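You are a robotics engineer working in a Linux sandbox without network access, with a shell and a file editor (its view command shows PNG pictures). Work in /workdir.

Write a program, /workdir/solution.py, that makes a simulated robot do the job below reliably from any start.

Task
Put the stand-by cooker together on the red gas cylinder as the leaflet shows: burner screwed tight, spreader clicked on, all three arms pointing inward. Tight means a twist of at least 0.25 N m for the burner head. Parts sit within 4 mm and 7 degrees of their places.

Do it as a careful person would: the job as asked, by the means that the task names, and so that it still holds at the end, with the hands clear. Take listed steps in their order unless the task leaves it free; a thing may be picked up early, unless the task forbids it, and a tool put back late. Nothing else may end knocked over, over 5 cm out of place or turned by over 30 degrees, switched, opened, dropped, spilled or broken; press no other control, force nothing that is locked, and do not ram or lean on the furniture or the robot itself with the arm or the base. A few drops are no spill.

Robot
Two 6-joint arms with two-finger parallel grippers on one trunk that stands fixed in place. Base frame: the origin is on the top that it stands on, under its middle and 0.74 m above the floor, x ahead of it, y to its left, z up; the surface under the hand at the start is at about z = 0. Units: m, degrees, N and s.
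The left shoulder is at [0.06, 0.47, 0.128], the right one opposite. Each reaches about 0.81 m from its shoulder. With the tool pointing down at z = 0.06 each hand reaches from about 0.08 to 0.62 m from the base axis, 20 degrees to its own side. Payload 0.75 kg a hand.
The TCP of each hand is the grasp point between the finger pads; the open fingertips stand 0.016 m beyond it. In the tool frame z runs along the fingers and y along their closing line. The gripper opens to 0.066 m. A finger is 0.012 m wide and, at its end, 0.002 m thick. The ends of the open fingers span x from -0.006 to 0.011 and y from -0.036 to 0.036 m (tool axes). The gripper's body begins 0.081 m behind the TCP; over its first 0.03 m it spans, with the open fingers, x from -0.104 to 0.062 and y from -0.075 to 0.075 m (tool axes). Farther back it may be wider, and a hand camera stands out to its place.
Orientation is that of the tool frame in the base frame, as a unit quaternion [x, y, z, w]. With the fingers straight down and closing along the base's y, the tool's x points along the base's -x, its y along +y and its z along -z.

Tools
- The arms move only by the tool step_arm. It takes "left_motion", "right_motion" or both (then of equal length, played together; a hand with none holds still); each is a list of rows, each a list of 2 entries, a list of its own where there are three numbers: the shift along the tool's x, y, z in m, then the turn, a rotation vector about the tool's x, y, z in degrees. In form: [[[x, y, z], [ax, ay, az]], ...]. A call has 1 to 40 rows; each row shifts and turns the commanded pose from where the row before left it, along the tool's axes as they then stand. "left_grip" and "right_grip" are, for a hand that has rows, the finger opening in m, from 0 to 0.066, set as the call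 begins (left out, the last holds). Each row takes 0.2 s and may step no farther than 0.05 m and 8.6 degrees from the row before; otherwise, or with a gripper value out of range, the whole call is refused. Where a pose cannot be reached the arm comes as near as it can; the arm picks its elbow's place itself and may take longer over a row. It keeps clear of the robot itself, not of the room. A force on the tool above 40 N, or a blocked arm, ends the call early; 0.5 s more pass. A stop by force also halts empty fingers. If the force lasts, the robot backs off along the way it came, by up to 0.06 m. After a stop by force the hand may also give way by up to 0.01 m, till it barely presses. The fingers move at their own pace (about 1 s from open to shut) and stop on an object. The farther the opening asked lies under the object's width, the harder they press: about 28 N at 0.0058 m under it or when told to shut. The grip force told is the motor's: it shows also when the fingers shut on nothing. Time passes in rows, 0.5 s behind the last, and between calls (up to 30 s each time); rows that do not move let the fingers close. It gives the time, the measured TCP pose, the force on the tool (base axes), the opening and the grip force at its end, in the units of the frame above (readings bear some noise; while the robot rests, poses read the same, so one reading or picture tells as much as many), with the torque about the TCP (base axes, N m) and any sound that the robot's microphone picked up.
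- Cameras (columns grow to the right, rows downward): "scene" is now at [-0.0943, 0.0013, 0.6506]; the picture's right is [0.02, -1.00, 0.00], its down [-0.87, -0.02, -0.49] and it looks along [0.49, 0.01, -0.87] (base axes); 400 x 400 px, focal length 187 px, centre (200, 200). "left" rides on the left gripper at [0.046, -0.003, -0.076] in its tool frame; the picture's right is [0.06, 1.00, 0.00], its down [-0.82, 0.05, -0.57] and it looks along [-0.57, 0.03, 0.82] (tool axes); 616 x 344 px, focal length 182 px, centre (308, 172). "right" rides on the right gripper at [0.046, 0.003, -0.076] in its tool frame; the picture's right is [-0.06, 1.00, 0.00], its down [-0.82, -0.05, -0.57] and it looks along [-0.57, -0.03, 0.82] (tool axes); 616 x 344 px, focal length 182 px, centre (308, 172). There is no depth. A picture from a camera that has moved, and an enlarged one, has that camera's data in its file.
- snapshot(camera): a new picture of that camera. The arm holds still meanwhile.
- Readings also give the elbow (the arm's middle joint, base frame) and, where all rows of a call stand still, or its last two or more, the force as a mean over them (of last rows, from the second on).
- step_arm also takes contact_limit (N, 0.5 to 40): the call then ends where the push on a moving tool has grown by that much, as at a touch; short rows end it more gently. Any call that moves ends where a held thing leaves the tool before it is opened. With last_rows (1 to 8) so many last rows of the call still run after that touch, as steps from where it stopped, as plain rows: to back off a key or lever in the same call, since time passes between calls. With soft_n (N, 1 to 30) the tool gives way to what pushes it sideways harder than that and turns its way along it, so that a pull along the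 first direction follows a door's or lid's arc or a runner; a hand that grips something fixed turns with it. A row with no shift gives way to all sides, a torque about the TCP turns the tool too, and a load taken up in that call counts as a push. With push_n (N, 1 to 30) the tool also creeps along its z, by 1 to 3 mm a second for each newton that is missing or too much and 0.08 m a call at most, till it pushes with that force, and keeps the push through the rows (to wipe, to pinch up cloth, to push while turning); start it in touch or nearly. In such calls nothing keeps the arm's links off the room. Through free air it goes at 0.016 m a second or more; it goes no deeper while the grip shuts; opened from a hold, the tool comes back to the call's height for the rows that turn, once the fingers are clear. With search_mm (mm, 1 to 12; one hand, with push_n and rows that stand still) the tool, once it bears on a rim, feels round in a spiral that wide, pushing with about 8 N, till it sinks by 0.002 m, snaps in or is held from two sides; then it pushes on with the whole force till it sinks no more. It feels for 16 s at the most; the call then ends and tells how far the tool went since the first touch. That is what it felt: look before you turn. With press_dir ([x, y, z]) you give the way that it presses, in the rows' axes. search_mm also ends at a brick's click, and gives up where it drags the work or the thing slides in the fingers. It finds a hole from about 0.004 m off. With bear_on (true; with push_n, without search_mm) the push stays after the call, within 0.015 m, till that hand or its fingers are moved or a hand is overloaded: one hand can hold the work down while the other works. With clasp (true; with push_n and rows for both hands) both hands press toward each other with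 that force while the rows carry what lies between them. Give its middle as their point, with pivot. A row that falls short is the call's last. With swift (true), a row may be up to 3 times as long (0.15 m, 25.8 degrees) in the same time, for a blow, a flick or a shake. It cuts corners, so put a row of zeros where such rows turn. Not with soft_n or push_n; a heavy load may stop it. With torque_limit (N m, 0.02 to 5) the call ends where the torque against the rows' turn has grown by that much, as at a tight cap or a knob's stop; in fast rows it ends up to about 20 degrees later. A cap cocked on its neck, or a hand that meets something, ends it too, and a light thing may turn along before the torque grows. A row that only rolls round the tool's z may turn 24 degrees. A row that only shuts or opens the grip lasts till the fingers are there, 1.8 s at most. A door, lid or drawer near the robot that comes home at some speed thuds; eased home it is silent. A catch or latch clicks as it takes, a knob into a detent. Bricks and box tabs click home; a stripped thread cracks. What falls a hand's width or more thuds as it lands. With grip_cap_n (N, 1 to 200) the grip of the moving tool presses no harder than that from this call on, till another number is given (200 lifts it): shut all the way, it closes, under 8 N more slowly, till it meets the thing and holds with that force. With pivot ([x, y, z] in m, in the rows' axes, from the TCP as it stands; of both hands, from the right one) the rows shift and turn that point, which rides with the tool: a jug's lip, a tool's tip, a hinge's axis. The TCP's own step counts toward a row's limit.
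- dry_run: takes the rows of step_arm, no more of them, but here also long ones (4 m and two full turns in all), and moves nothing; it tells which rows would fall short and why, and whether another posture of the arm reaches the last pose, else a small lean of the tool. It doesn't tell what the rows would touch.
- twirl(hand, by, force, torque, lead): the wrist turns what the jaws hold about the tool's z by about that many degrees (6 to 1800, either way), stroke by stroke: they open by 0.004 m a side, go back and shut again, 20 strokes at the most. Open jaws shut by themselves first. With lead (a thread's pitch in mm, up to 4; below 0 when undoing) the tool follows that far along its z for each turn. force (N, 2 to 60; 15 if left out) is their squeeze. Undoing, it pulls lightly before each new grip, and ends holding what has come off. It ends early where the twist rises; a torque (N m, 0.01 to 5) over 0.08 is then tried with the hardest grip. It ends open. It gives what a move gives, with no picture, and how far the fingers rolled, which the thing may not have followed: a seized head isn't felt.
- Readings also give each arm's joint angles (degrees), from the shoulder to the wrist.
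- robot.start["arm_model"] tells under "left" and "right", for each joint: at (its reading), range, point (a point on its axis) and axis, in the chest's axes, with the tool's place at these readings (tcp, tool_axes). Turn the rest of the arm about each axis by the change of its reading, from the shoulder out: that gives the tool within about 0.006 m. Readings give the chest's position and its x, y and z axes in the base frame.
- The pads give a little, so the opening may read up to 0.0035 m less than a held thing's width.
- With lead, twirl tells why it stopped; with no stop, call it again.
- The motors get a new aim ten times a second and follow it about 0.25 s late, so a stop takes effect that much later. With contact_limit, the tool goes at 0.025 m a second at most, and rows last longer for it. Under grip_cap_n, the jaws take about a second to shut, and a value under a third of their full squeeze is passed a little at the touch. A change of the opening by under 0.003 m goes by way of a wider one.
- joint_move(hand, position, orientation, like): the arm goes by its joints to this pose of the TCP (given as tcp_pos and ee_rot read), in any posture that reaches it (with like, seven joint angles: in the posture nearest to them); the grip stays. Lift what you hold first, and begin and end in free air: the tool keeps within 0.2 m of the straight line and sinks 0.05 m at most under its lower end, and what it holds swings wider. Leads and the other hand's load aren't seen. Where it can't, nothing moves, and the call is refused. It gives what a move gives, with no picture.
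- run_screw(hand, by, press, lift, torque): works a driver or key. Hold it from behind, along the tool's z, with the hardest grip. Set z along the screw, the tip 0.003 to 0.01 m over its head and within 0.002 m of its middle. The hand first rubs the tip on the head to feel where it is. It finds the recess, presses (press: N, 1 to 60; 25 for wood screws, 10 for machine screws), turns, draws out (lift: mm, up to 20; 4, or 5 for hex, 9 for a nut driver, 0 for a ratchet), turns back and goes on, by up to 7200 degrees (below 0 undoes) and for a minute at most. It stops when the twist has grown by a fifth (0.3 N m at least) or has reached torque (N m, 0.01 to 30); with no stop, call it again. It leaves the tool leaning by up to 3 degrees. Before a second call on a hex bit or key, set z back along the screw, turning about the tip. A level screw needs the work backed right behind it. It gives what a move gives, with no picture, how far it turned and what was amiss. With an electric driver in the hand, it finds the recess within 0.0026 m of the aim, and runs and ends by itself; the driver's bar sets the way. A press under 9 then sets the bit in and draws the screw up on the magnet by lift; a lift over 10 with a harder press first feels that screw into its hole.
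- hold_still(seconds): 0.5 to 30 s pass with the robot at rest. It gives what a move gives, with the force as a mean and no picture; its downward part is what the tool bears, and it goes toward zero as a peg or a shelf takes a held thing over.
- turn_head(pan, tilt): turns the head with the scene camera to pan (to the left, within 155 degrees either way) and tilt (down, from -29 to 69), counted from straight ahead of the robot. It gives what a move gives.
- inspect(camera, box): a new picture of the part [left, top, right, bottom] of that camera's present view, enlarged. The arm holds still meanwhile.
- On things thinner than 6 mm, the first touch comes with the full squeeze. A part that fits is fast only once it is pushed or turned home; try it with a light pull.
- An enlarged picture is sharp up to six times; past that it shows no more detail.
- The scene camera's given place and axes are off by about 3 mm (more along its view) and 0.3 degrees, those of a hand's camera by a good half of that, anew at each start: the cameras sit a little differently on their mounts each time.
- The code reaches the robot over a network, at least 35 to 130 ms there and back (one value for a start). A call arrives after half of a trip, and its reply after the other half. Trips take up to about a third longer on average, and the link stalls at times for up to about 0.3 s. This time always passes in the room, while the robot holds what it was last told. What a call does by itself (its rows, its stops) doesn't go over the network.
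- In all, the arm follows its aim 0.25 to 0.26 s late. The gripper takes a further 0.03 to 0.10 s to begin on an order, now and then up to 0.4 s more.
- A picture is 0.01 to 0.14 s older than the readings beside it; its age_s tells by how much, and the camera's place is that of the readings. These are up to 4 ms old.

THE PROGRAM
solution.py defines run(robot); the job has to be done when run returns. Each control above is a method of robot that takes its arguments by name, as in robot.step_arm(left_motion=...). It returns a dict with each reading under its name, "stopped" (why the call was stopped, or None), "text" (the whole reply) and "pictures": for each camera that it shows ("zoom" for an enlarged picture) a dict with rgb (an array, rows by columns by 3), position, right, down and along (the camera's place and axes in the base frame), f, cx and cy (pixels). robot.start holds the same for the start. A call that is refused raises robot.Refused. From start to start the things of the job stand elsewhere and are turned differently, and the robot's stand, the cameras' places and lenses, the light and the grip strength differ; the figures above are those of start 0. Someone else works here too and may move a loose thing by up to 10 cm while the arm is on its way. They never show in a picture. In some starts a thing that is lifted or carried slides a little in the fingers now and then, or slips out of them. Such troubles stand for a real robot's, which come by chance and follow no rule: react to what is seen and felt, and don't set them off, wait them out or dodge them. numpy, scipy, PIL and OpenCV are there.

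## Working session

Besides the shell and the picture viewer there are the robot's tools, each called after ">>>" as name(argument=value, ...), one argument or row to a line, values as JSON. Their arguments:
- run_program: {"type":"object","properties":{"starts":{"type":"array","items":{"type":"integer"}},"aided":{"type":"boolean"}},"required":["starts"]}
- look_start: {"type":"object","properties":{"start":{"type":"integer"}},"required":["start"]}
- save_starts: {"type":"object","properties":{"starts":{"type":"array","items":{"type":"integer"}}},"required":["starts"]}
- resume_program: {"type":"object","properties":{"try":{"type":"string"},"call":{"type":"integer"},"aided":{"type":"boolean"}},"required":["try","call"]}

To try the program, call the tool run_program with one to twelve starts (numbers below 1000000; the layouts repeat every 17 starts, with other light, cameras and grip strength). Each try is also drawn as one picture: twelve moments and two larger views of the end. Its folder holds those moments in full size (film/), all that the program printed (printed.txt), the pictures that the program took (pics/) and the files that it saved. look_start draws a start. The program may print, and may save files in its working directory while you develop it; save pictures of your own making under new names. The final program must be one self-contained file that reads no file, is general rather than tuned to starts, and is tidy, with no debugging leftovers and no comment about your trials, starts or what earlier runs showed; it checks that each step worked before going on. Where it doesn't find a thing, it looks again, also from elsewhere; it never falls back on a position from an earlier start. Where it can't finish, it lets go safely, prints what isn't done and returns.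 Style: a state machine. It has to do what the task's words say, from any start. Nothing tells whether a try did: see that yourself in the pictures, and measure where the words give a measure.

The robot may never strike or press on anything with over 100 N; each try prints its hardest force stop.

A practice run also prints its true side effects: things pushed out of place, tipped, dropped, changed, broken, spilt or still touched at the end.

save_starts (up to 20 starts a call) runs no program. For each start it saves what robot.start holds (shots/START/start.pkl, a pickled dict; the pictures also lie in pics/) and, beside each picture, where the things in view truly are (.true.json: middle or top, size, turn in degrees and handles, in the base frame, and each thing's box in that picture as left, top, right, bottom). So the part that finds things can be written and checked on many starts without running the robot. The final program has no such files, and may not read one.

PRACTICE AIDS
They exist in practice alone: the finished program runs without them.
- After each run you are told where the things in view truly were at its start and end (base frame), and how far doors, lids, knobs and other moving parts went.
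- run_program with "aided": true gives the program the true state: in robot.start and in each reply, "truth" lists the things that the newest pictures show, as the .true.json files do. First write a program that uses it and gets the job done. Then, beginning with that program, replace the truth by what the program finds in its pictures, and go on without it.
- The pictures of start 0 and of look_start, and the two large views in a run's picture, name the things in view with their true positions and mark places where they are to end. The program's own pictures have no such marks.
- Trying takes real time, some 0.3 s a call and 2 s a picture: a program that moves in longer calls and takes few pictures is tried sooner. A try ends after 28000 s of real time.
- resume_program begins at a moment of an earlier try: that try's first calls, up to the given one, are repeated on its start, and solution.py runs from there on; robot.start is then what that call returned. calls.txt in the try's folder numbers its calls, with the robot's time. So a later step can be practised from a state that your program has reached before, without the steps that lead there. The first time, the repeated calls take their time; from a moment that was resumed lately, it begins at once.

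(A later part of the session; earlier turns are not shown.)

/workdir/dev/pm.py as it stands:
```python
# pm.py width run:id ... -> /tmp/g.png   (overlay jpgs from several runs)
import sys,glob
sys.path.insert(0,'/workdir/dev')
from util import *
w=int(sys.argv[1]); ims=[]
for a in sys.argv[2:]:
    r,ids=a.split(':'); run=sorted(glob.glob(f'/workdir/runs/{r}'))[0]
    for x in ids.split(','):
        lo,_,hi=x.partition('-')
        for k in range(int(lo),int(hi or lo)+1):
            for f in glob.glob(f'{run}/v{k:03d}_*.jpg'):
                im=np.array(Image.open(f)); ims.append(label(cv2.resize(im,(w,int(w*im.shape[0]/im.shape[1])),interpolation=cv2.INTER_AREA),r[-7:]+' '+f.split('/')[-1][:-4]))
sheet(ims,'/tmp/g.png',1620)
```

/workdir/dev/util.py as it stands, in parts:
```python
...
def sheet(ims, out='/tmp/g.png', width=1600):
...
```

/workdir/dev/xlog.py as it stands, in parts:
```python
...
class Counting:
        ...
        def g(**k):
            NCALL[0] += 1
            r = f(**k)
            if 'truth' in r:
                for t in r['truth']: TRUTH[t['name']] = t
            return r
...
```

>>> run_program(
  starts=[222,224,229,230,232,234,235,237,238,240,248,253],
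  aided=true,
)

```text
start 222: the program ran to its end; ended at 981 s after 614 calls; force stops 0; side effects: none; picture: runs/032_start222/film.png
truly, at the start (base frame, m): small gas cylinder middle [0.351, 0.148, 0.089], turned 178.0 degrees; wind shield middle [0.106, 0.267, 0.017], turned -3.0 degrees; pot support arm middle [0.156, -0.04, 0.073], turned -124.0 degrees; pot support arm middle [0.202, -0.07, 0.073], turned -124.0 degrees; pot support arm middle [0.248, -0.101, 0.073], turned -124.0 degrees; burner head middle [0.1, 0.154, 0.032], turned 76.0 degrees; flame spreader middle [0.334, 0.359, 0.01], turned -150.0 degrees; burner board middle [0.371, 0.301, 0.011], turned -91.0 degrees; napkin middle [0.371, 0.506, 0.017], its own corners [[0.444, 0.596, 0.005], [0.282, 0.603, 0.005], [0.278, 0.408, 0.005], [0.47, 0.409, 0.031]], 43% lying open; egg rack base middle [0.29, -0.46, 0.016], turned -90.0 degrees; washing tray middle [0.373, 0.605, 0.02], turned -90.0 degrees; fresh quail egg middle [0.25, -0.305, 0.023], turned -147.0 degrees; stand-by cooker leaflet middle [0.601, 0.213, 0.133], turned -93.0 degrees; fresh quail egg middle [0.2, -0.305, 0.023], turned 5.0 degrees; fresh quail egg middle [0.25, -0.255, 0.023], turned -177.0 degrees; fresh quail egg middle [0.2, -0.255, 0.023], turned 49.0 degrees
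truly, at the end (base frame, m): small gas cylinder middle [0.353, 0.148, 0.089], turned 176.0 degrees; wind shield middle [0.353, 0.147, 0.175], turned -178.0 degrees; pot support arm middle [0.402, 0.172, 0.185], turned 26.0 degrees; pot support arm middle [0.349, 0.094, 0.185], turned -94.0 degrees; pot support arm middle [0.308, 0.179, 0.185], turned 146.0 degrees; burner head middle [0.353, 0.148, 0.192], turned 77.0 degrees; flame spreader middle [0.353, 0.148, 0.223], turned -133.0 degrees; egg rack base middle [0.29, -0.46, 0.016], turned -90.0 degrees; fresh quail egg middle [0.2, -0.305, 0.023], turned 5.0 degrees; fresh quail egg middle [0.25, -0.305, 0.023], turned -147.0 degrees; napkin middle [0.371, 0.506, 0.017], its own corners [[0.444, 0.596, 0.005], [0.282, 0.603, 0.005], [0.278, 0.408, 0.005], [0.47, 0.409, 0.031]], 43% lying open; fresh quail egg middle [0.2, -0.255, 0.023], turned 49.0 degrees; fresh quail egg middle [0.25, -0.255, 0.023], turned -177.0 degrees; pulp egg holder middle [0.225, -0.255, 0.007], turned -90.0 degrees; fresh quail egg middle [0.2, -0.205, 0.023], turned 127.0 degrees; washing tray middle [0.373, 0.605, 0.02], turned -90.0 degrees
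pick: the flame spreader lies otherwise than planned for
pick: the flame spreader lies otherwise than planned for
pick: the flame spreader lies otherwise than planned for
The cooker is put together.

start 224: the program ran to its end; ended at 525 s after 227 calls; force stops 0; side effects: none; picture: runs/032_start224/film.png
truly, at the start (base frame, m): small gas cylinder middle [0.327, 0.007, 0.089], turned -90.0 degrees; wind shield middle [0.226, 0.198, 0.017], turned 177.0 degrees; pot support arm middle [0.224, -0.15, 0.073], turned -101.0 degrees; pot support arm middle [0.278, -0.16, 0.073], turned -101.0 degrees; pot support arm middle [0.332, -0.171, 0.073], turned -101.0 degrees; burner head middle [0.49, 0.219, 0.024], turned -25.0 degrees; flame spreader middle [0.388, 0.166, 0.014], turned -98.0 degrees; arm holder middle [0.277, -0.165, 0.026], turned -101.0 degrees; burner board middle [0.428, 0.16, 0.011], turned -98.0 degrees; fresh quail egg middle [0.3, -0.355, 0.023], turned 139.0 degrees; fresh quail egg middle [0.25, -0.355, 0.023], turned 127.0 degrees; fresh quail egg middle [0.3, -0.405, 0.023], turned -177.0 degrees; fresh quail egg middle [0.25, -0.405, 0.023], turned 49.0 degrees; pulp egg holder middle [0.275, -0.405, 0.007], turned -90.0 degrees; napkin middle [0.421, 0.357, 0.017], its own corners [[0.494, 0.447, 0.005], [0.331, 0.455, 0.005], [0.328, 0.26, 0.005], [0.521, 0.261, 0.032]], 43% lying open; fresh quail egg middle [0.3, -0.455, 0.023], turned -147.0 degrees
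truly, at the end (base frame, m): small gas cylinder middle [0.327, 0.007, 0.089], turned -90.0 degrees; wind shield middle [0.328, 0.007, 0.175], turned 104.0 degrees; pot support arm middle [0.224, -0.15, 0.073], turned -101.0 degrees; pot support arm middle [0.278, -0.16, 0.073], turned -101.0 degrees; pot support arm middle [0.332, -0.171, 0.073], turned -101.0 degrees; burner head middle [0.535, 0.203, 0.031], turned 57.0 degrees; flame spreader middle [0.388, 0.165, 0.014], turned -100.0 degrees; fresh quail egg middle [0.25, -0.455, 0.023], turned 5.0 degrees; fresh quail egg middle [0.25, -0.405, 0.023], turned 49.0 degrees; fresh quail egg middle [0.3, -0.455, 0.023], turned -147.0 degrees; fresh quail egg middle [0.25, -0.355, 0.023], turned 127.0 degrees; fresh quail egg middle [0.3, -0.405, 0.023], turned -177.0 degrees; fresh quail egg middle [0.3, -0.355, 0.023], turned 139.0 degrees; pulp egg holder middle [0.275, -0.405, 0.007], turned -90.0 degrees; egg rack base middle [0.34, -0.61, 0.016], turned -90.0 degrees; washing tray middle [0.423, 0.464, 0.02], turned -89.0 degrees
lift: the left hand was stopped: stopped in row 12 (left hand): the held thing left the tool; the commanded pose is now the measured one
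choose: the burner head was not found
pick: the burner head lies otherwise than planned for
pick: the burner head is not where it was
choose: the burner head was not found
Not done: burner head on the stud, burner head screwed tight, flame spreader clicked on, arm 1 in its socket, arm 2 in its socket, arm 3 in its socket

start 229: the program ran to its end; ended at 881 s after 518 calls; force stops 0; side effects: none; picture: runs/032_start229/film.png
truly, at the start (base frame, m): small gas cylinder middle [0.299, -0.016, 0.089], turned -81.0 degrees; wind shield middle [0.199, 0.175, 0.017], turned -67.0 degrees; pot support arm middle [0.291, -0.186, 0.073], turned -106.0 degrees; pot support arm middle [0.343, -0.201, 0.073], turned -106.0 degrees; pot support arm middle [0.396, -0.217, 0.073], turned -106.0 degrees; burner head middle [0.48, 0.029, 0.032], turned 50.0 degrees; flame spreader middle [0.435, 0.16, 0.014], turned -23.0 degrees; arm holder middle [0.342, -0.205, 0.026], turned -106.0 degrees; fresh quail egg middle [0.3, -0.355, 0.023], turned 139.0 degrees; fresh quail egg middle [0.25, -0.355, 0.023], turned 127.0 degrees; burner board middle [0.441, 0.155, 0.011], turned -87.0 degrees; fresh quail egg middle [0.3, -0.405, 0.023], turned -177.0 degrees; fresh quail egg middle [0.25, -0.405, 0.023], turned 49.0 degrees; pulp egg holder middle [0.275, -0.405, 0.007], turned -90.0 degrees; fresh quail egg middle [0.3, -0.455, 0.023], turned -147.0 degrees; fresh quail egg middle [0.25, -0.455, 0.023], turned 5.0 degrees
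truly, at the end (base frame, m): small gas cylinder middle [0.295, -0.014, 0.089], turned -86.0 degrees; wind shield middle [0.296, -0.013, 0.175], turned -149.0 degrees; pot support arm middle [0.35, -0.01, 0.185], turned 4.0 degrees; pot support arm middle [0.272, -0.063, 0.185], turned -116.0 degrees; pot support arm middle [0.265, 0.032, 0.185], turned 124.0 degrees; burner head middle [0.295, -0.014, 0.192], turned -4.0 degrees; flame spreader middle [0.295, -0.014, 0.223], turned -90.0 degrees; fresh quail egg middle [0.25, -0.455, 0.023], turned 5.0 degrees; fresh quail egg middle [0.25, -0.405, 0.023], turned 49.0 degrees; fresh quail egg middle [0.3, -0.455, 0.023], turned -147.0 degrees; fresh quail egg middle [0.3, -0.405, 0.023], turned -177.0 degrees; fresh quail egg middle [0.25, -0.355, 0.023], turned 127.0 degrees; fresh quail egg middle [0.3, -0.355, 0.023], turned 139.0 degrees; pulp egg holder middle [0.275, -0.405, 0.007], turned -90.0 degrees; egg rack base middle [0.34, -0.61, 0.016], turned -90.0 degrees; washing tray middle [0.423, 0.455, 0.02], turned -90.0 degrees
The cooker is put together.

start 230: the program ran to its end; ended at 885 s after 514 calls; force stops 0; side effects: none; picture: runs/032_start230/film.png
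truly, at the start (base frame, m): small gas cylinder middle [0.304, 0.026, 0.089], turned -98.0 degrees; wind shield middle [0.186, 0.259, 0.017], turned 3.0 degrees; pot support arm middle [0.343, -0.167, 0.073], turned -99.0 degrees; pot support arm middle [0.398, -0.175, 0.073], turned -99.0 degrees; pot support arm middle [0.452, -0.183, 0.073], turned -99.0 degrees; burner head middle [0.542, 0.217, 0.032], turned -15.0 degrees; flame spreader middle [0.355, 0.2, 0.014], turned 137.0 degrees; burner board middle [0.404, 0.225, 0.011], turned -97.0 degrees; arm holder middle [0.397, -0.179, 0.026], turned -99.0 degrees; fresh quail egg middle [0.25, -0.305, 0.023], turned 127.0 degrees; fresh quail egg middle [0.3, -0.305, 0.023], turned 139.0 degrees; fresh quail egg middle [0.25, -0.355, 0.023], turned 49.0 degrees; fresh quail egg middle [0.3, -0.355, 0.023], turned -177.0 degrees; pulp egg holder middle [0.275, -0.355, 0.007], turned -90.0 degrees; stand-by cooker leaflet middle [0.649, -0.047, 0.133], turned -93.0 degrees; napkin middle [0.421, 0.406, 0.017], its own corners [[0.494, 0.496, 0.005], [0.332, 0.503, 0.005], [0.328, 0.308, 0.005], [0.52, 0.309, 0.031]], 43% lying open
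truly, at the end (base frame, m): small gas cylinder middle [0.298, 0.031, 0.089], turned -104.0 degrees; wind shield middle [0.297, 0.031, 0.175], turned -110.0 degrees; pot support arm middle [0.283, 0.084, 0.185], turned 106.0 degrees; pot support arm middle [0.35, 0.018, 0.185], turned -14.0 degrees; pot support arm middle [0.26, -0.008, 0.185], turned -134.0 degrees; burner head middle [0.298, 0.031, 0.192], turned -101.0 degrees; flame spreader middle [0.298, 0.031, 0.223], turned -139.0 degrees; fresh quail egg middle [0.25, -0.405, 0.023], turned 5.0 degrees; fresh quail egg middle [0.3, -0.405, 0.023], turned -147.0 degrees; fresh quail egg middle [0.25, -0.355, 0.023], turned 49.0 degrees; fresh quail egg middle [0.3, -0.355, 0.023], turned -177.0 degrees; fresh quail egg middle [0.25, -0.305, 0.023], turned 127.0 degrees; pulp egg holder middle [0.275, -0.355, 0.007], turned -90.0 degrees; fresh quail egg middle [0.3, -0.305, 0.023], turned 139.0 degrees; egg rack base middle [0.34, -0.56, 0.016], turned -90.0 degrees; napkin middle [0.421, 0.406, 0.017], its own corners [[0.494, 0.496, 0.005], [0.332, 0.503, 0.005], [0.328, 0.308, 0.005], [0.52, 0.309, 0.031]], 43% lying open
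The cooker is put together.

start 232: the program ran to its end; ended at 912 s after 501 calls; force stops 0; side effects: none; picture: runs/032_start232/film.png
truly, at the start (base frame, m): small gas cylinder middle [0.299, 0.106, 0.089], turned -89.0 degrees; wind shield middle [0.187, 0.292, 0.017], turned -147.0 degrees; pot support arm middle [0.255, -0.118, 0.073], turned -92.0 degrees; pot support arm middle [0.31, -0.119, 0.073], turned -92.0 degrees; pot support arm middle [0.365, -0.121, 0.073], turned -92.0 degrees; burner head middle [0.451, -0.05, 0.032], turned 121.0 degrees; flame spreader middle [0.448, 0.128, 0.006], turned -14.0 degrees; arm holder middle [0.31, -0.124, 0.026], turned -92.0 degrees; burner board middle [0.43, 0.252, 0.011], turned -90.0 degrees; fresh quail egg middle [0.3, -0.255, 0.023], turned 139.0 degrees; fresh quail egg middle [0.25, -0.255, 0.023], turned 127.0 degrees; fresh quail egg middle [0.3, -0.305, 0.023], turned -177.0 degrees; fresh quail egg middle [0.25, -0.305, 0.023], turned 49.0 degrees; pulp egg holder middle [0.275, -0.305, 0.007], turned -90.0 degrees; fresh quail egg middle [0.3, -0.355, 0.023], turned -147.0 degrees; fresh quail egg middle [0.25, -0.355, 0.023], turned 5.0 degrees
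truly, at the end (base frame, m): small gas cylinder middle [0.259, 0.048, 0.089], turned -92.0 degrees; wind shield middle [0.259, 0.049, 0.175], turned -155.0 degrees; pot support arm middle [0.314, 0.046, 0.185], turned -2.0 degrees; pot support arm middle [0.231, 0.002, 0.185], turned -122.0 degrees; pot support arm middle [0.234, 0.096, 0.185], turned 118.0 degrees; burner head middle [0.259, 0.048, 0.192], turned 88.0 degrees; flame spreader middle [0.259, 0.048, 0.223], turned -47.0 degrees; fresh quail egg middle [0.25, -0.355, 0.023], turned 5.0 degrees; fresh quail egg middle [0.3, -0.355, 0.023], turned -147.0 degrees; fresh quail egg middle [0.25, -0.305, 0.023], turned 49.0 degrees; egg rack base middle [0.34, -0.51, 0.016], turned -90.0 degrees; fresh quail egg middle [0.3, -0.305, 0.023], turned -177.0 degrees; pulp egg holder middle [0.275, -0.305, 0.007], turned -90.0 degrees; fresh quail egg middle [0.25, -0.255, 0.023], turned 127.0 degrees; fresh quail egg middle [0.3, -0.255, 0.023], turned 139.0 degrees; napkin middle [0.421, 0.456, 0.017], its own corners [[0.494, 0.546, 0.005], [0.331, 0.554, 0.005], [0.328, 0.359, 0.005], [0.52, 0.359, 0.031]], 43% lying open
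calibrate: the right hand could not be calibrated
lift: the pot support arm slid in the fingers
The cooker is put together.

start 234: the program ran to its end; ended at 1179 s after 648 calls; force stops 0; side effects: none; picture: runs/032_start234/film.png
truly, at the start (base frame, m): small gas cylinder middle [0.342, 0.11, 0.089], turned -90.0 degrees; wind shield middle [0.127, 0.121, 0.017], turned -46.0 degrees; pot support arm middle [0.302, -0.09, 0.073], turned -83.0 degrees; pot support arm middle [0.357, -0.083, 0.073], turned -83.0 degrees; pot support arm middle [0.411, -0.076, 0.073], turned -83.0 degrees; burner head middle [0.482, 0.224, 0.032], turned -95.0 degrees; flame spreader middle [0.346, 0.309, 0.014], turned 13.0 degrees; arm holder middle [0.357, -0.087, 0.026], turned -83.0 degrees; fresh quail egg middle [0.3, -0.205, 0.023], turned 139.0 degrees; fresh quail egg middle [0.25, -0.205, 0.023], turned 127.0 degrees; fresh quail egg middle [0.3, -0.255, 0.023], turned -177.0 degrees; fresh quail egg middle [0.25, -0.255, 0.023], turned 49.0 degrees; burner board middle [0.408, 0.323, 0.011], turned -109.0 degrees; pulp egg holder middle [0.275, -0.255, 0.007], turned -90.0 degrees; fresh quail egg middle [0.3, -0.305, 0.023], turned -147.0 degrees; fresh quail egg middle [0.25, -0.305, 0.023], turned 5.0 degrees
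truly, at the end (base frame, m): small gas cylinder middle [0.377, 0.149, 0.089], turned -92.0 degrees; wind shield middle [0.377, 0.149, 0.175], turned -126.0 degrees; pot support arm middle [0.431, 0.147, 0.185], turned -2.0 degrees; pot support arm middle [0.348, 0.103, 0.185], turned -122.0 degrees; pot support arm middle [0.351, 0.197, 0.185], turned 118.0 degrees; burner head middle [0.377, 0.149, 0.192], turned -44.0 degrees; flame spreader middle [0.377, 0.149, 0.223], turned -6.0 degrees; fresh quail egg middle [0.25, -0.305, 0.023], turned 5.0 degrees; egg rack base middle [0.34, -0.46, 0.016], turned -90.0 degrees; fresh quail egg middle [0.3, -0.305, 0.023], turned -147.0 degrees; fresh quail egg middle [0.25, -0.255, 0.023], turned 49.0 degrees; fresh quail egg middle [0.3, -0.255, 0.023], turned -177.0 degrees; napkin middle [0.421, 0.506, 0.017], its own corners [[0.494, 0.596, 0.005], [0.331, 0.604, 0.005], [0.328, 0.409, 0.005], [0.52, 0.409, 0.031]], 43% lying open; pulp egg holder middle [0.275, -0.255, 0.007], turned -90.0 degrees; fresh quail egg middle [0.25, -0.205, 0.023], turned 127.0 degrees; fresh quail egg middle [0.3, -0.205, 0.023], turned 139.0 degrees
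calibrate: the right hand could not be calibrated
lift: the holder came up with the arm
lift: the holder came up with the arm
The cooker is put together.

start 235: the program ran to its end; ended at 900 s after 525 calls; force stops 0; side effects: none; picture: runs/032_start235/film.png
truly, at the start (base frame, m): small gas cylinder middle [0.313, 0.033, 0.089], turned -78.0 degrees; wind shield middle [0.092, 0.25, 0.017], turned 168.0 degrees; pot support arm middle [0.255, -0.168, 0.073], turned -94.0 degrees; pot support arm middle [0.31, -0.173, 0.073], turned -94.0 degrees; pot support arm middle [0.365, -0.177, 0.073], turned -94.0 degrees; burner head middle [0.147, 0.062, 0.032], turned -46.0 degrees; flame spreader middle [0.364, 0.256, 0.014], turned 102.0 degrees; arm holder middle [0.31, -0.177, 0.026], turned -94.0 degrees; fresh quail egg middle [0.25, -0.305, 0.023], turned 139.0 degrees; burner board middle [0.381, 0.219, 0.011], turned -82.0 degrees; fresh quail egg middle [0.2, -0.305, 0.023], turned 127.0 degrees; fresh quail egg middle [0.25, -0.355, 0.023], turned -177.0 degrees; fresh quail egg middle [0.2, -0.355, 0.023], turned 49.0 degrees; upper egg tier middle [0.395, -0.345, 0.01], turned -90.0 degrees; pulp egg holder middle [0.225, -0.355, 0.007], turned -90.0 degrees; fresh quail egg middle [0.25, -0.405, 0.023], turned -147.0 degrees
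truly, at the end (base frame, m): small gas cylinder middle [0.306, 0.037, 0.089], turned -83.0 degrees; wind shield middle [0.306, 0.038, 0.175], turned 81.0 degrees; pot support arm middle [0.359, 0.044, 0.185], turned 7.0 degrees; pot support arm middle [0.273, 0.081, 0.185], turned 127.0 degrees; pot support arm middle [0.284, -0.013, 0.185], turned -113.0 degrees; burner head middle [0.306, 0.037, 0.192], turned -156.0 degrees; flame spreader middle [0.306, 0.037, 0.223], turned 90.0 degrees; fresh quail egg middle [0.2, -0.405, 0.023], turned 5.0 degrees; fresh quail egg middle [0.25, -0.405, 0.023], turned -147.0 degrees; fresh quail egg middle [0.2, -0.355, 0.023], turned 49.0 degrees; fresh quail egg middle [0.25, -0.355, 0.023], turned -177.0 degrees; fresh quail egg middle [0.2, -0.305, 0.023], turned 127.0 degrees; pulp egg holder middle [0.225, -0.355, 0.007], turned -90.0 degrees; fresh quail egg middle [0.25, -0.305, 0.023], turned 139.0 degrees; egg rack base middle [0.29, -0.56, 0.016], turned -90.0 degrees; napkin middle [0.371, 0.406, 0.017], its own corners [[0.444, 0.496, 0.005], [0.281, 0.504, 0.005], [0.278, 0.309, 0.005], [0.47, 0.309, 0.031]], 43% lying open
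The cooker is put together.

start 237: the program ran to its end; ended at 873 s after 510 calls; force stops 0; side effects: none; picture: runs/032_start237/film.png
truly, at the start (base frame, m): small gas cylinder middle [0.271, 0.018, 0.089], turned -90.0 degrees; wind shield middle [0.148, 0.206, 0.017], turned 168.0 degrees; pot support arm middle [0.289, -0.179, 0.073], turned -98.0 degrees; pot support arm middle [0.343, -0.187, 0.073], turned -98.0 degrees; pot support arm middle [0.397, -0.195, 0.073], turned -98.0 degrees; burner head middle [0.478, -0.028, 0.032], turned 42.0 degrees; flame spreader middle [0.423, 0.207, 0.014], turned -121.0 degrees; arm holder middle [0.342, -0.191, 0.026], turned -98.0 degrees; fresh quail egg middle [0.3, -0.305, 0.023], turned 139.0 degrees; fresh quail egg middle [0.25, -0.305, 0.023], turned 127.0 degrees; fresh quail egg middle [0.3, -0.355, 0.023], turned -177.0 degrees; fresh quail egg middle [0.25, -0.355, 0.023], turned 49.0 degrees; burner board middle [0.436, 0.191, 0.011], turned -103.0 degrees; pulp egg holder middle [0.275, -0.355, 0.007], turned -90.0 degrees; upper egg tier middle [0.445, -0.345, 0.01], turned -90.0 degrees; fresh quail egg middle [0.3, -0.405, 0.023], turned -147.0 degrees
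truly, at the end (base frame, m): small gas cylinder middle [0.271, 0.019, 0.089], turned -94.0 degrees; wind shield middle [0.271, 0.018, 0.175], turned 59.0 degrees; pot support arm middle [0.241, -0.026, 0.185], turned -124.0 degrees; pot support arm middle [0.325, 0.016, 0.185], turned -3.0 degrees; pot support arm middle [0.246, 0.068, 0.185], turned 116.0 degrees; burner head middle [0.271, 0.019, 0.192], turned 36.0 degrees; flame spreader middle [0.271, 0.019, 0.223], turned -34.0 degrees; fresh quail egg middle [0.25, -0.405, 0.023], turned 5.0 degrees; fresh quail egg middle [0.3, -0.405, 0.023], turned -147.0 degrees; fresh quail egg middle [0.25, -0.355, 0.023], turned 49.0 degrees; fresh quail egg middle [0.3, -0.355, 0.023], turned -177.0 degrees; fresh quail egg middle [0.25, -0.305, 0.023], turned 127.0 degrees; pulp egg holder middle [0.275, -0.355, 0.007], turned -90.0 degrees; egg rack base middle [0.34, -0.56, 0.016], turned -90.0 degrees; fresh quail egg middle [0.3, -0.305, 0.023], turned 139.0 degrees; napkin middle [0.421, 0.406, 0.017], its own corners [[0.494, 0.496, 0.005], [0.331, 0.504, 0.005], [0.328, 0.309, 0.005], [0.52, 0.309, 0.031]], 43% lying open
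lift: the pot support arm slid in the fingers
The cooker is put together.

start 238: the program ran to its end; ended at 636 s after 358 calls; force stops 2, the hardest at 44 N; side effects: none; picture: runs/032_start238/film.png
truly, at the start (base frame, m): small gas cylinder middle [0.315, 0.045, 0.089], turned -86.0 degrees; wind shield middle [0.12, 0.14, 0.017], turned 137.0 degrees; pot support arm middle [0.213, -0.154, 0.073], turned -86.0 degrees; pot support arm middle [0.268, -0.151, 0.073], turned -86.0 degrees; pot support arm middle [0.323, -0.147, 0.073], turned -86.0 degrees; burner head middle [0.489, 0.112, 0.032], turned -152.0 degrees; flame spreader middle [0.387, 0.247, 0.014], turned 72.0 degrees; arm holder middle [0.268, -0.155, 0.026], turned -86.0 degrees; fresh quail egg middle [0.3, -0.305, 0.023], turned 139.0 degrees; burner board middle [0.427, 0.225, 0.011], turned -84.0 degrees; fresh quail egg middle [0.25, -0.305, 0.023], turned 127.0 degrees; fresh quail egg middle [0.3, -0.355, 0.023], turned -177.0 degrees; fresh quail egg middle [0.25, -0.355, 0.023], turned 49.0 degrees; pulp egg holder middle [0.275, -0.355, 0.007], turned -90.0 degrees; upper egg tier middle [0.445, -0.345, 0.01], turned -90.0 degrees; fresh quail egg middle [0.3, -0.405, 0.023], turned -147.0 degrees
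truly, at the end (base frame, m): small gas cylinder middle [0.314, 0.047, 0.089], turned -93.0 degrees; wind shield middle [0.315, 0.047, 0.175], turned 36.0 degrees; pot support arm middle [0.213, -0.154, 0.073], turned -86.0 degrees; pot support arm middle [0.268, -0.151, 0.073], turned -86.0 degrees; pot support arm middle [0.323, -0.147, 0.073], turned -86.0 degrees; burner head middle [0.314, 0.047, 0.192], turned 75.0 degrees; flame spreader middle [0.323, 0.232, 0.006], turned -121.0 degrees; fresh quail egg middle [0.25, -0.405, 0.023], turned 5.0 degrees; fresh quail egg middle [0.25, -0.355, 0.023], turned 49.0 degrees; fresh quail egg middle [0.3, -0.405, 0.023], turned -147.0 degrees; fresh quail egg middle [0.3, -0.355, 0.023], turned -177.0 degrees; fresh quail egg middle [0.25, -0.305, 0.023], turned 127.0 degrees; pulp egg holder middle [0.275, -0.355, 0.007], turned -90.0 degrees; fresh quail egg middle [0.3, -0.305, 0.023], turned 139.0 degrees; egg rack base middle [0.34, -0.56, 0.016], turned -90.0 degrees; napkin middle [0.421, 0.406, 0.017], its own corners [[0.494, 0.496, 0.005], [0.331, 0.504, 0.005], [0.328, 0.309, 0.005], [0.52, 0.309, 0.031]], 43% lying open
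carry: the left hand was stopped: stopped in row 11 (left hand): the held thing left the tool; the commanded pose is now the measured one
pick: the fingers are held up beside the flame spreader
pick: the fingers are held up beside the flame spreader
pick: the left hand was stopped: stopped in row 5 (left hand): the force on the tool passed its limit at 44 N (the readings are from after the stop); the commanded pose is now the measured one
pick: the fingers did not get hold of the flame spreader
Not done: flame spreader clicked on, arm 1 in its socket, arm 2 in its socket, arm 3 in its socket

start 240: the program ran to its end; ended at 966 s after 516 calls; force stops 0; side effects: none; picture: runs/032_start240/film.png
truly, at the start (base frame, m): small gas cylinder middle [0.306, 0.08, 0.089], turned -99.0 degrees; wind shield middle [0.072, 0.161, 0.017], turned -173.0 degrees; pot support arm middle [0.298, -0.114, 0.073], turned -105.0 degrees; pot support arm middle [0.351, -0.128, 0.073], turned -105.0 degrees; pot support arm middle [0.404, -0.142, 0.073], turned -105.0 degrees; burner head middle [0.456, 0.311, 0.024], turned -7.0 degrees; flame spreader middle [0.248, 0.279, 0.006], turned 154.0 degrees; arm holder middle [0.35, -0.132, 0.026], turned -105.0 degrees; fresh quail egg middle [0.25, -0.255, 0.023], turned 139.0 degrees; burner board middle [0.397, 0.249, 0.011], turned -90.0 degrees; fresh quail egg middle [0.2, -0.255, 0.023], turned 127.0 degrees; fresh quail egg middle [0.25, -0.305, 0.023], turned -177.0 degrees; upper egg tier middle [0.395, -0.295, 0.01], turned -90.0 degrees; fresh quail egg middle [0.2, -0.305, 0.023], turned 49.0 degrees; pulp egg holder middle [0.225, -0.305, 0.007], turned -90.0 degrees; stand-by cooker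 leaflet middle [0.609, 0.096, 0.133], turned -91.0 degrees
truly, at the end (base frame, m): small gas cylinder middle [0.305, 0.079, 0.089], turned -98.0 degrees; wind shield middle [0.305, 0.08, 0.175], turned 142.0 degrees; pot support arm middle [0.285, 0.13, 0.185], turned 112.0 degrees; pot support arm middle [0.359, 0.072, 0.185], turned -8.0 degrees; pot support arm middle [0.272, 0.037, 0.185], turned -128.0 degrees; burner head middle [0.305, 0.079, 0.192], turned -172.0 degrees; flame spreader middle [0.305, 0.079, 0.223], turned 46.0 degrees; fresh quail egg middle [0.2, -0.355, 0.023], turned 5.0 degrees; fresh quail egg middle [0.25, -0.355, 0.023], turned -147.0 degrees; egg rack base middle [0.29, -0.51, 0.016], turned -90.0 degrees; fresh quail egg middle [0.2, -0.305, 0.023], turned 49.0 degrees; fresh quail egg middle [0.25, -0.305, 0.023], turned -177.0 degrees; napkin middle [0.371, 0.458, 0.017], its own corners [[0.444, 0.549, 0.005], [0.281, 0.556, 0.005], [0.278, 0.361, 0.005], [0.472, 0.362, 0.031]], 43% lying open; pulp egg holder middle [0.225, -0.305, 0.007], turned -90.0 degrees; fresh quail egg middle [0.2, -0.255, 0.023], turned 127.0 degrees; fresh quail egg middle [0.25, -0.255, 0.023], turned 139.0 degrees
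pick: the flame spreader is not where it was
lift: the left hand was stopped: stopped in row 8 (left hand): the held thing left the tool; the commanded pose is now the measured one
lay: the pot support arm has to be taken anew
lower: the pot support arm sticks on its way down
The cooker is put together.

start 248: the program ran to its end; ended at 798 s after 445 calls; force stops 1, the hardest at 47 N; side effects: none; picture: runs/032_start248/film.png
truly, at the start (base frame, m): small gas cylinder middle [0.315, 0.174, 0.089], turned -98.0 degrees; wind shield middle [0.223, 0.402, 0.017], turned -100.0 degrees; pot support arm middle [0.287, -0.024, 0.073], turned -81.0 degrees; pot support arm middle [0.341, -0.015, 0.073], turned -81.0 degrees; pot support arm middle [0.395, -0.007, 0.073], turned -81.0 degrees; burner head middle [0.475, 0.12, 0.032], turned -13.0 degrees; flame spreader middle [0.473, 0.206, 0.006], turned 104.0 degrees; burner board middle [0.43, 0.352, 0.011], turned -90.0 degrees; egg rack base middle [0.34, -0.41, 0.016], turned -90.0 degrees; fresh quail egg middle [0.3, -0.255, 0.023], turned -147.0 degrees; fresh quail egg middle [0.25, -0.255, 0.023], turned 5.0 degrees; napkin middle [0.421, 0.556, 0.017], its own corners [[0.494, 0.646, 0.005], [0.332, 0.653, 0.005], [0.328, 0.458, 0.005], [0.52, 0.459, 0.031]], 43% lying open; stand-by cooker leaflet middle [0.649, 0.203, 0.133], turned -88.0 degrees; fresh quail egg middle [0.3, -0.205, 0.023], turned -177.0 degrees; fresh quail egg middle [0.25, -0.205, 0.023], turned 49.0 degrees; arm holder middle [0.342, -0.02, 0.026], turned -81.0 degrees
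truly, at the end (base frame, m): small gas cylinder middle [0.282, 0.219, 0.089], turned -101.0 degrees; wind shield middle [0.282, 0.22, 0.175], turned 80.0 degrees; pot support arm middle [0.336, 0.208, 0.185], turned -11.0 degrees; pot support arm middle [0.247, 0.179, 0.185], turned -131.0 degrees; pot support arm middle [0.265, 0.271, 0.185], turned 109.0 degrees; burner head middle [0.282, 0.219, 0.192], turned -27.0 degrees; flame spreader middle [0.282, 0.219, 0.223], turned -128.0 degrees; egg rack base middle [0.34, -0.41, 0.016], turned -90.0 degrees; fresh quail egg middle [0.25, -0.255, 0.023], turned 5.0 degrees; fresh quail egg middle [0.3, -0.255, 0.023], turned -147.0 degrees; napkin middle [0.421, 0.556, 0.017], its own corners [[0.494, 0.646, 0.005], [0.332, 0.653, 0.005], [0.328, 0.458, 0.005], [0.52, 0.459, 0.031]], 43% lying open; fresh quail egg middle [0.25, -0.205, 0.023], turned 49.0 degrees; fresh quail egg middle [0.3, -0.205, 0.023], turned -177.0 degrees; burner board middle [0.43, 0.352, 0.011], turned -90.0 degrees; pulp egg holder middle [0.275, -0.205, 0.007], turned -90.0 degrees; fresh quail egg middle [0.25, -0.155, 0.023], turned 127.0 degrees
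pick: the left hand was stopped: stopped in row 34 (left hand): the force on the tool passed its limit at 47 N (the readings are from after the stop); the commanded pose is now the measured one
The cooker is put together.

start 253: the program ran to its end; ended at 886 s after 508 calls; force stops 0; side effects: none; picture: runs/032_start253/film.png
truly, at the start (base frame, m): small gas cylinder middle [0.227, 0.068, 0.089], turned -91.0 degrees; wind shield middle [0.102, 0.261, 0.017], turned -86.0 degrees; pot support arm middle [0.122, -0.119, 0.073], turned -89.0 degrees; pot support arm middle [0.177, -0.118, 0.073], turned -89.0 degrees; pot support arm middle [0.232, -0.117, 0.073], turned -89.0 degrees; burner head middle [0.375, 0.171, 0.032], turned 52.0 degrees; flame spreader middle [0.277, 0.245, 0.014], turned 105.0 degrees; burner board middle [0.344, 0.231, 0.011], turned -87.0 degrees; arm holder middle [0.177, -0.122, 0.026], turned -89.0 degrees; fresh quail egg middle [0.2, -0.255, 0.023], turned 139.0 degrees; upper egg tier middle [0.345, -0.295, 0.01], turned -90.0 degrees; stand-by cooker leaflet middle [0.537, 0.095, 0.133], turned -90.0 degrees; fresh quail egg middle [0.2, -0.305, 0.023], turned -177.0 degrees; fresh quail egg middle [0.15, -0.255, 0.023], turned 127.0 degrees; fresh quail egg middle [0.15, -0.305, 0.023], turned 49.0 degrees; pulp egg holder middle [0.175, -0.305, 0.007], turned -90.0 degrees
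truly, at the end (base frame, m): small gas cylinder middle [0.227, 0.067, 0.089], turned -92.0 degrees; wind shield middle [0.226, 0.066, 0.175], turned 96.0 degrees; pot support arm middle [0.281, 0.065, 0.185], turned -2.0 degrees; pot support arm middle [0.198, 0.021, 0.185], turned -122.0 degrees; pot support arm middle [0.202, 0.115, 0.185], turned 118.0 degrees; burner head middle [0.227, 0.067, 0.192], turned 28.0 degrees; flame spreader middle [0.227, 0.067, 0.223], turned 12.0 degrees; fresh quail egg middle [0.2, -0.355, 0.023], turned -147.0 degrees; egg rack base middle [0.24, -0.51, 0.016], turned -90.0 degrees; fresh quail egg middle [0.15, -0.355, 0.023], turned 5.0 degrees; napkin middle [0.321, 0.456, 0.017], its own corners [[0.394, 0.546, 0.005], [0.232, 0.553, 0.005], [0.228, 0.358, 0.005], [0.42, 0.359, 0.031]], 43% lying open; fresh quail egg middle [0.2, -0.305, 0.023], turned -177.0 degrees; fresh quail egg middle [0.15, -0.305, 0.023], turned 49.0 degrees; pulp egg holder middle [0.175, -0.305, 0.007], turned -90.0 degrees; washing tray middle [0.323, 0.555, 0.02], turned -90.0 degrees; fresh quail egg middle [0.2, -0.255, 0.023], turned 139.0 degrees
lift: the pot support arm slid in the fingers
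The cooker is put together.
```

```bash
cd /workdir; grep -n -E '^!!' runs/032_start238/log.txt | cut -c1-100; awk '/^!! carry/{f=1} f' runs/032_start238/log.txt | grep -Ev '^ +J |sweep|spot (leaf|tray|arm h|cyl)' | sed -E 's/ +/ /g; s/\[ /[/g' | cut -c1-175 | head -48
```

```text
426:!! carry Setback('the left hand was stopped: stopped in row 11 (left hand): the held thing left 
478:!! pick Setback('the fingers are held up beside the flame spreader')
525:!! pick Setback('the fingers are held up beside the flame spreader')
562:!! pick Setback('the left hand was stopped: stopped in row 5 (left hand): the force on the tool 
611:!! pick Setback('the fingers did not get hold of the flame spreader')
!! carry Setback('the left hand was stopped: stopped in row 11 (left hand): the held thing left the tool; the commanded pose is now the measured one')
== recover #248 t=472 real=1078
 #249 l step1 {'left_grip': 0.02} t=473 p=[383.6 153.1 212.9] F=[4.8 -3.8 2.4] tw=-0.01 r=93.2 w=19.9 
 #250 l step11 t=476 p=[381.9 156.9 270.9] F=[-3.7 3.1 -2.7] tw=-0.01 r=93.1 w=19.9 
== survey #250 t=476 real=1082
 #251 l join0 t=476 p=[382.6 156.4 273.6] F=[-7.9 7.1 -6.5] tw=-0.03 r=93.2 w=19.9 
 #252 l step16 t=480 p=[202.6 456.7 334.9] F=[3. -0.3 4.4] tw=-0.04 r=5.2 w=19.9 
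 fathom 0.11 [-0.3 -0.1 216.2 -0. 0. 0. ] v066
 recall flame spreader False
 spot flame spreader True [318. 233.4 4. 5.7 -6.1 -0. ]
== calibrate #262 t=480 real=1123
== choose #262 t=480 real=1123
== pick #262 t=480 real=1123 left flame spreader grasp[4.1 0. 20.8 -0. -170. -0. ] place[0. 0. 0. 0. 0. 100.]
 #263 l step16 {'left_grip': 0.058} t=496 p=[308.6 240.9 76.7] F=[1.5 -0.5 2.6] tw=-0.03 r=128.1 w=58.1 
 sight flame spreader [325.5 234.9 -2.4 6. 3.6 0. ] moved [7.5 1.5 -6.4] v067
 #265 l step6 t=499 p=[329.7 242.1 68. ] F=[-5.7 3.7 -1.4] tw=0.01 r=119.1 w=58.1 
 #266 l step9 t=501 p=[329. 237.5 40.8] F=[1.5 -0.8 2.9] tw=-0.05 r=119.5 w=58.1 
 refine ['flam [0.2 0.3 0.2 0.1 0.2 -0. ]'] sp71 v068
 #268 l step8 t=504 p=[330.9 235.5 28.7] F=[-4.6 5.3 22.5] tw=0.08 r=119.1 w=57.1 
 refine ['flam [-0.2 0.3 0.9 0.2 0.1 -0. ]'] sp69 v069
 #270 l step6 t=506 p=[331.1 235.1 28.7] F=[-4.8 3.6 22.6] tw=0.06 r=119.1 w=57.5 
 #271 l step6 t=507 p=[331.6 234.5 28.4] F=[-6.5 5.3 22.8] tw=0.09 r=119.5 w=57.4 
 #272 l step6 t=509 p=[332. 234. 28.6] F=[-6. 4.6 21.1] tw=0.04 r=119.5 w=57.4 
 refine ['flam [0.1 -0.2 -0.2 0.1 0.1 -0. ]'] sp68 v070
 #274 l step6 t=511 p=[332.3 233.6 29. ] F=[-4.4 4.3 23.8] tw=0.04 r=119.6 w=57.4 
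 #275 l step6 t=513 p=[332.5 233.1 29.1] F=[-4.7 5.1 23.7] tw=0.06 r=119.9 w=57.4 
 #276 l step6 t=515 p=[332.5 233. 29.4] F=[-3.5 4.3 22.4] tw=-0.01 r=119.8 w=57.9 
 refine ['flam [-0.1 0.1 0.4 0.3 0.2 0. ]'] sp69 v071
!! pick Setback('the fingers are held up beside the flame spreader')
== recover #277 t=515 real=1160
 #278 l step1 {'left_grip': 0.066} t=516 p=[329.4 232.5 29.8] F=[-4.3 2.7 28.1] tw=0.10 r=120.3 w=64.6 
 #279 l step10 t=518 p=[334.3 234.2 89.8] F=[-0.4 -0.2 -5.3] tw=0.01 r=120.8 w=65.9 
== survey #279 t=518 real=1164
 #280 l step17 t=522 p=[201.9 459.2 336.8] F=[0.1 -0.9 -5. ] tw=-0.04 r=4.2 w=65.9 
 spot flame spreader True [317.6 233.5 4. 6.2 -5.5 -0. ]
== calibrate #289 t=522 real=1194
== choose #289 t=522 real=1194
== pick #289 t=522 real=1194 left flame spreader grasp[4.1 0. 20.8 -0. -170. -0. ] place[0. 0. 0. 0. 0. 100.]
 #290 l step16 {'left_grip': 0.058} t=535 p=[321.6 229.4 70.1] F=[0.4 -2.1 2.2] tw=0.02 r=57.0 w=57.8 
 sight flame spreader [327.5 236. -0.7 15.6 -6.5 0.4] moved [9.8 2.5 -4.7] v072
 #292 l step6 t=538 p=[329.8 220.9 65.3] F=[-4.8 5.7 -0.1] tw=0.03 r=64.3 w=57.8 
 #293 l step9 t=540 p=[329.4 226.7 40. ] F=[0.2 -0.3 3.2] tw=0.00 r=64.4 w=57.8 
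 refine ['flam [-0.2 -0.2 -0.2 -0.3 -0.1 -0. ]'] sp71 v073
 #295 l step8 t=542 p=[328.8 228.5 25.5] F=[-1.8 1.1 20.3] tw=-0.08 r=64.1 w=56.3 
 refine ['flam [0.1 0.1 0.1 -0.2 -0.2 0. ]'] sp67 v074
 #297 l step5 t=544 p=[328.9 228.6 25.7] F=[-6.1 3.8 17.1] tw=-0.12 r=63.9 w=57.0 
 #298 l step5 t=546 p=[329.2 228.3 25.7] F=[-8.1 4.6 21. ] tw=-0.14 r=63.7 w=56.6 
 #299 l step5 t=547 p=[329.3 228.2 25.9] F=[-7. 4.3 22. ] tw=-0.17 r=63.6 w=56.6 
```

```bash
cd /workdir; grep -B14 -A14 -E '^!! pick' runs/032_start248/log.txt | grep -Ev 'sweep' | sed -E 's/ +/ /g; s/\[ /[/g' | cut -c1-200
```

```text
 J l 0 0 q 32.59 -40.10 133.44 26.12 48.51 -38.60 went -16.45 -48.24 64.85 25.88 -55.05 107.63 lag 0.15 -0.53 0.06 0.02 -0.83 0.75 err -0.10 -0.09 0.01 0.23 0.52 -0.55 mm [-1.6 0.3 -0.4]
 #28 l step16 {'left_grip': 0.066} t=82 p=[304.8 173.7 284.1] F=[-4.7 5.7 -4.6] tw=0.00 r=50.6 w=66.0 
 J l 0 0 q 50.50 6.23 71.45 -0.15 102.50 50.59 went 17.85 46.36 -62.01 -26.12 53.80 89.05 lag 0.13 -0.28 -0.75 -0.10 0.06 0.33 err 0.06 -0.02 0.01 -0.15 0.19 0.14 mm [-0.4 0.6 0.1]
 #30 l step19 {'left_grip': 0.066} t=87 p=[312.6 166.1 284. ] F=[-4.1 4.1 -2.7] tw=-0.02 r=155.2 w=66.0 
 J l 0 0 q 50.19 8.48 68.47 0.14 103.14 155.17 went -0.41 2.28 -3.01 0.15 0.56 104.51 lag 0.00 -0.27 -0.79 -0.01 0.08 0.32 err 0.10 -0.03 0.04 0.14 0.08 0.08 mm [-1.2 -0.4 0. ]
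 orient 0.64 [1.9 3.3 -3. 0.8 0.8 5. ] v005
 orient 0.61 [5. -2.6 -3.4 -0.8 -0.4 0.5] v006
 orient 0.67 [1.5 -1.3 -0.1 -0.1 -0.7 -0.2] v007
 orient 0.61 [1.3 -0.9 0.7 -0.1 -0.2 0. ] v008
 calibrated left 1.8 [0.5 -0.1 -0. -1.5 -0.6 -4.8 0.8 -0.2 -2. -3.9 -2.4 0.1] mount [-2.1 -2.3 1.5 0.2 0.1 -0.2]
== choose #31 t=87 real=336
== pick #31 t=87 real=337 left wind shield grasp[-55. -0. 36. -127.3 127.3 0. ] place[0. 0. 0. 0. 0. 0.]
 #32 l step40 {'left_grip': 0.026} t=110 p=[259.9 292.7 176.6] F=[-4.9 7.1 -1.8] tw=-0.06 r=-71.5 w=25.9 stopped in row 34 (left hand): the force on the tool passed its limit at 47 N (the readings are
 J l 1 0 q 42.49 -20.44 121.56 -1.67 72.78 -71.48 went -1.62 -2.11 6.95 2.28 -5.51 -23.36 lag 0.10 -0.58 -0.35 -0.06 -0.23 0.17 err 3.86 4.91 -21.88 -2.89 10.92 74.45 mm [53. -53.9 90.4]
!! pick Setback('the left hand was stopped: stopped in row 34 (left hand): the force on the tool passed its limit at 47 N (the readings are from after the stop); the commanded pose is now the measured
== recover #32 t=110 real=351
 #33 l step1 {'left_grip': 0.0379} t=111 p=[260.5 292.7 177.2] F=[-2.1 1.9 -2.2] tw=-0.00 r=-71.2 w=37.3 
 #34 l step11 t=114 p=[255.6 294.6 237.6] F=[1.5 -0.6 -3.2] tw=-0.02 r=-71.0 w=37.3 
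 J l 0 0 q 42.82 -22.29 111.35 -1.55 84.88 -70.98 went 0.19 -0.36 -2.55 -0.00 2.92 0.03 lag 0.41 -1.30 -0.33 -0.05 0.14 0.22 err -0.25 0.35 -0.44 -0.01 -0.03 0.15 mm [2.4 -0.7 0.9]
== survey #34 t=114 real=353
 #35 l join0 t=115 p=[254.9 294.9 239.8] F=[2.8 -1.9 0.7] tw=-0.03 r=-70.9 w=37.3 
 #36 l step21 t=120 p=[198.1 457.5 334.1] F=[0.8 -1.2 -2.9] tw=0.04 r=5.3 w=37.3 
 J l 0 0 q 5.35 -37.40 101.99 -0.03 113.91 5.34 went -37.91 -14.34 -9.25 1.59 29.01 75.90 lag -0.30 -0.16 -0.76 0.09 0.20 0.02 err 0.35 -0.40 -0.01 -0.03 -0.09 0.34 mm [-1.2 -0.7 1. ]
 spot leaflet True [553.1 199.9 0. -0.3 -7.5 1.7]
 spot cylinder True [287. 219.9 -10.2 -0.2 0. -10.6]
```

```bash
cd /workdir/dev; python3 pm.py 530 '032_start238:67-69,72-74'; ls ../runs/032_start238/v0[6-9]*.jpg | tail -16 | xargs -n1 basename | tr '\n' ' '
```

```text
v069_refine.jpg v070_refine.jpg v071_refine.jpg v072_sight_flamespreader.jpg v073_refine.jpg v074_refine.jpg v075_refine.jpg v076_refine.jpg v077_sight_flamespreader.jpg v078_refine.jpg v079_refine.jpg v080_sight_flamespreader.jpg v081_refine.jpg v082_refine.jpg v083_refine.jpg v084_refine.jpg 
```

View /tmp/g.png

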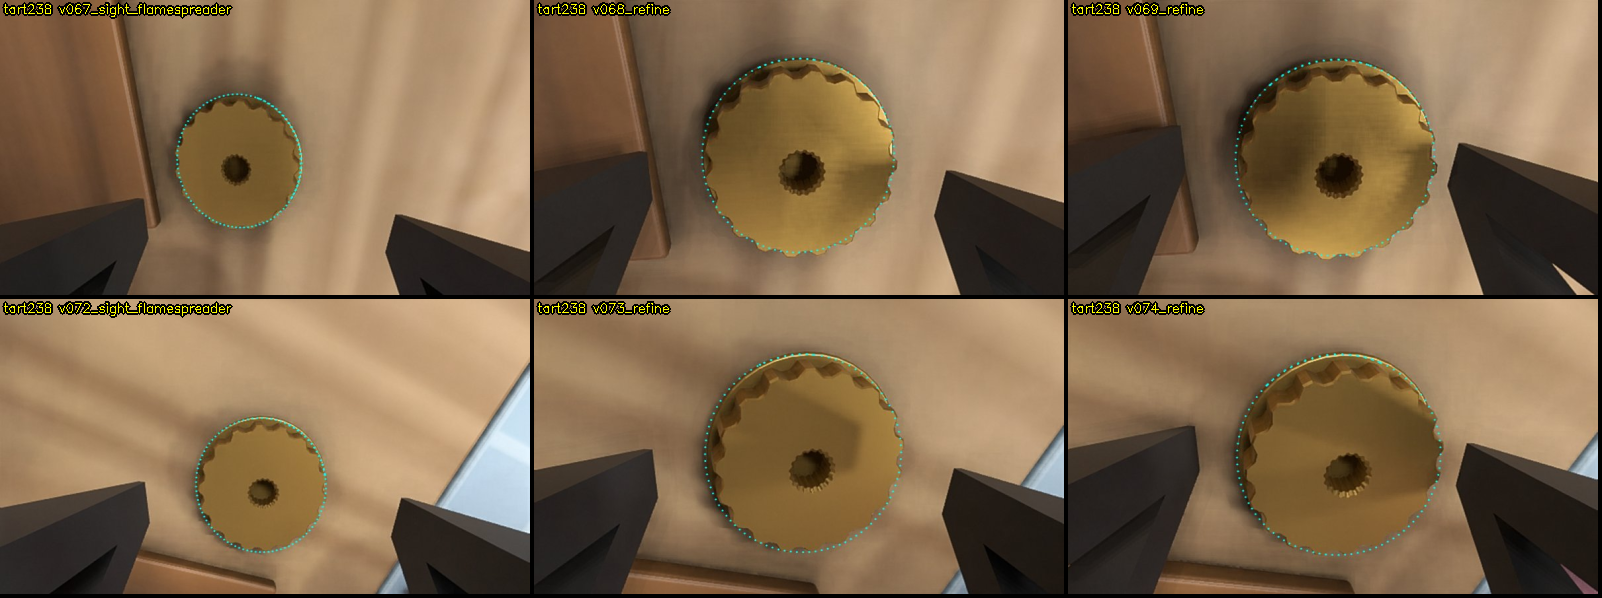

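```bash
cd /workdir; awk '/^== pick.*burner/{f=1} f' runs/032_start224/log.txt | grep -Ev '^ +J |sweep|spot (leaf|tray|arm h|cyl|flame)|join|^== (calib|choose|recover|survey)' | sed -E 's/ +/ /g; s/\[ /[/g' | cut -c1-150 | head -22; grep -E 'sight burner|spot burner|^!!' runs/032_start224/log.txt | sed -E 's/ +/ /g' | cut -c1-120 | uniq; cd dev; python3 - <<'E'
from util import *
import glob
fs=sorted(glob.glob('/workdir/runs/032_start224/v*sight_burnerhead.jpg')); print([f[-26:-21] for f in fs])
ims=[cv2.resize(np.array(Image.open(f)),(800,447)) for f in fs[:4]]
sheet(ims,'/tmp/g.png',1620)
E
```

```text
== pick #98 t=188 real=487 left burner head grasp[-3.8 0. 50.2 0. 130. 0. ] place[0. 0. 0. -0. -0. -110.]
 #99 l step15 {'left_grip': 0.066} t=197 p=[503.2 265.6 75. ] F=[-0.1 -0.5 2.2] tw=0.02 r=94.4 w=65.9 
 sight burner head [485.5 191.4 19.9 -53.1 64.6 67.1] moved [0.5 -1.5 2.9] v029
 #101 l step5 t=200 p=[504.8 261.8 74.8] F=[-8.8 1.8 0.6] tw=-0.03 r=93.7 w=65.9 
 #102 l step9 t=202 p=[501.2 248.9 51.5] F=[0.5 1.4 2.6] tw=0.01 r=93.5 w=65.9 
 refine ['burn [-0.2 0.1 0.4 -0.2 0.3 -0. ]'] he67 v030
 #104 l step8 t=205 p=[495.4 239. 33.8] F=[0.5 0.7 3.1] tw=0.01 r=92.8 w=65.9 
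 refine ['burn [-0.1 0.1 0.1 -0. -0.1 -0. ]'] he65 v031
 #106 l step1 {'left_grip': 0} t=207 p=[494.7 238.6 32.7] F=[1.4 0.6 4.3] tw=-0.02 r=92.8 w=50.2 
== lift #106 t=207 real=507
 #107 l step12 t=210 p=[496.5 238.4 98.8] F=[-4.2 1. -1.2] tw=-0.05 r=97.2 w=0.1 stopped in row 12 (left hand): the held thing left the tool; the comm
!! lift Setback('the left hand was stopped: stopped in row 12 (left hand): the held thing left the tool; the commanded pose is now the measured one')
 #108 l step1 {'left_grip': 0.02} t=211 p=[496.4 238. 99. ] F=[1. -0.3 0.5] tw=0.00 r=97.1 w=20.1 
 #109 l step10 t=214 p=[509.2 265.8 152.2] F=[1.2 -0.7 -3.6] tw=-0.00 r=98.3 w=20.1 
 #111 l step17 t=219 p=[197.9 457.3 336.5] F=[3.4 -0.9 2.7] tw=-0.01 r=4.5 w=20.1 
 JUMP burner head stay 0.14 to 0.24
 fathom 0.24 [0.4 -1.1 166.3 1.5 -0.2 0. ] v032
 recall burner head False
 spot burner head False [326.4 7.8 166.3 1.6 -0.1 0.2]
== search #125 t=219 real=585
 #126 l step19 t=245 p=[468.6 105.6 205.1] F=[-6.2 5.1 -1.9] tw=-0.01 r=-23.9 w=20.1 
 spot burner head False [326.4 7.8 166.3 1.6 -0.1 0.2]
 spot burner head True [485. 192.9 17. -52.7 63.7 67.6]
 sight burner head [485.5 191.4 19.9 -53.1 64.6 67.1] moved [ 0.5 -1.5 2.9] v029
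!! lift Setback('the left hand was stopped: stopped in row 12 (left hand): the held thing left the tool; the commanded p
 spot burner head False [326.4 7.8 166.3 1.6 -0.1 0.2]
!! search Setback('the burner head was not found')
!! choose Setback('the burner head was not found')
 spot burner head False [328.2 7.7 164.5 1.4 -0.2 0.2]
 spot burner head True [ 570.8 210.3 16.9 -106.7 7.4 135.5]
 sight burner head [528.5 210.9 -15. -3. -1. -0. ] moved [-42.3 0.6 -31.9] v034
!! pick Turned('the burner head lies otherwise than planned for')
 sight burner head [528.5 210.9 -15. -3. -1. -0. ] moved [0. 0. 0.] v035
!! pick Lost('the burner head is not where it was')
 spot burner head False [326.4 7.7 166.3 1.5 -0.1 0.2]
!! search Setback('the burner head was not found')
!! choose Setback('the burner head was not found')
['/v029', '/v034', '/v035']
```

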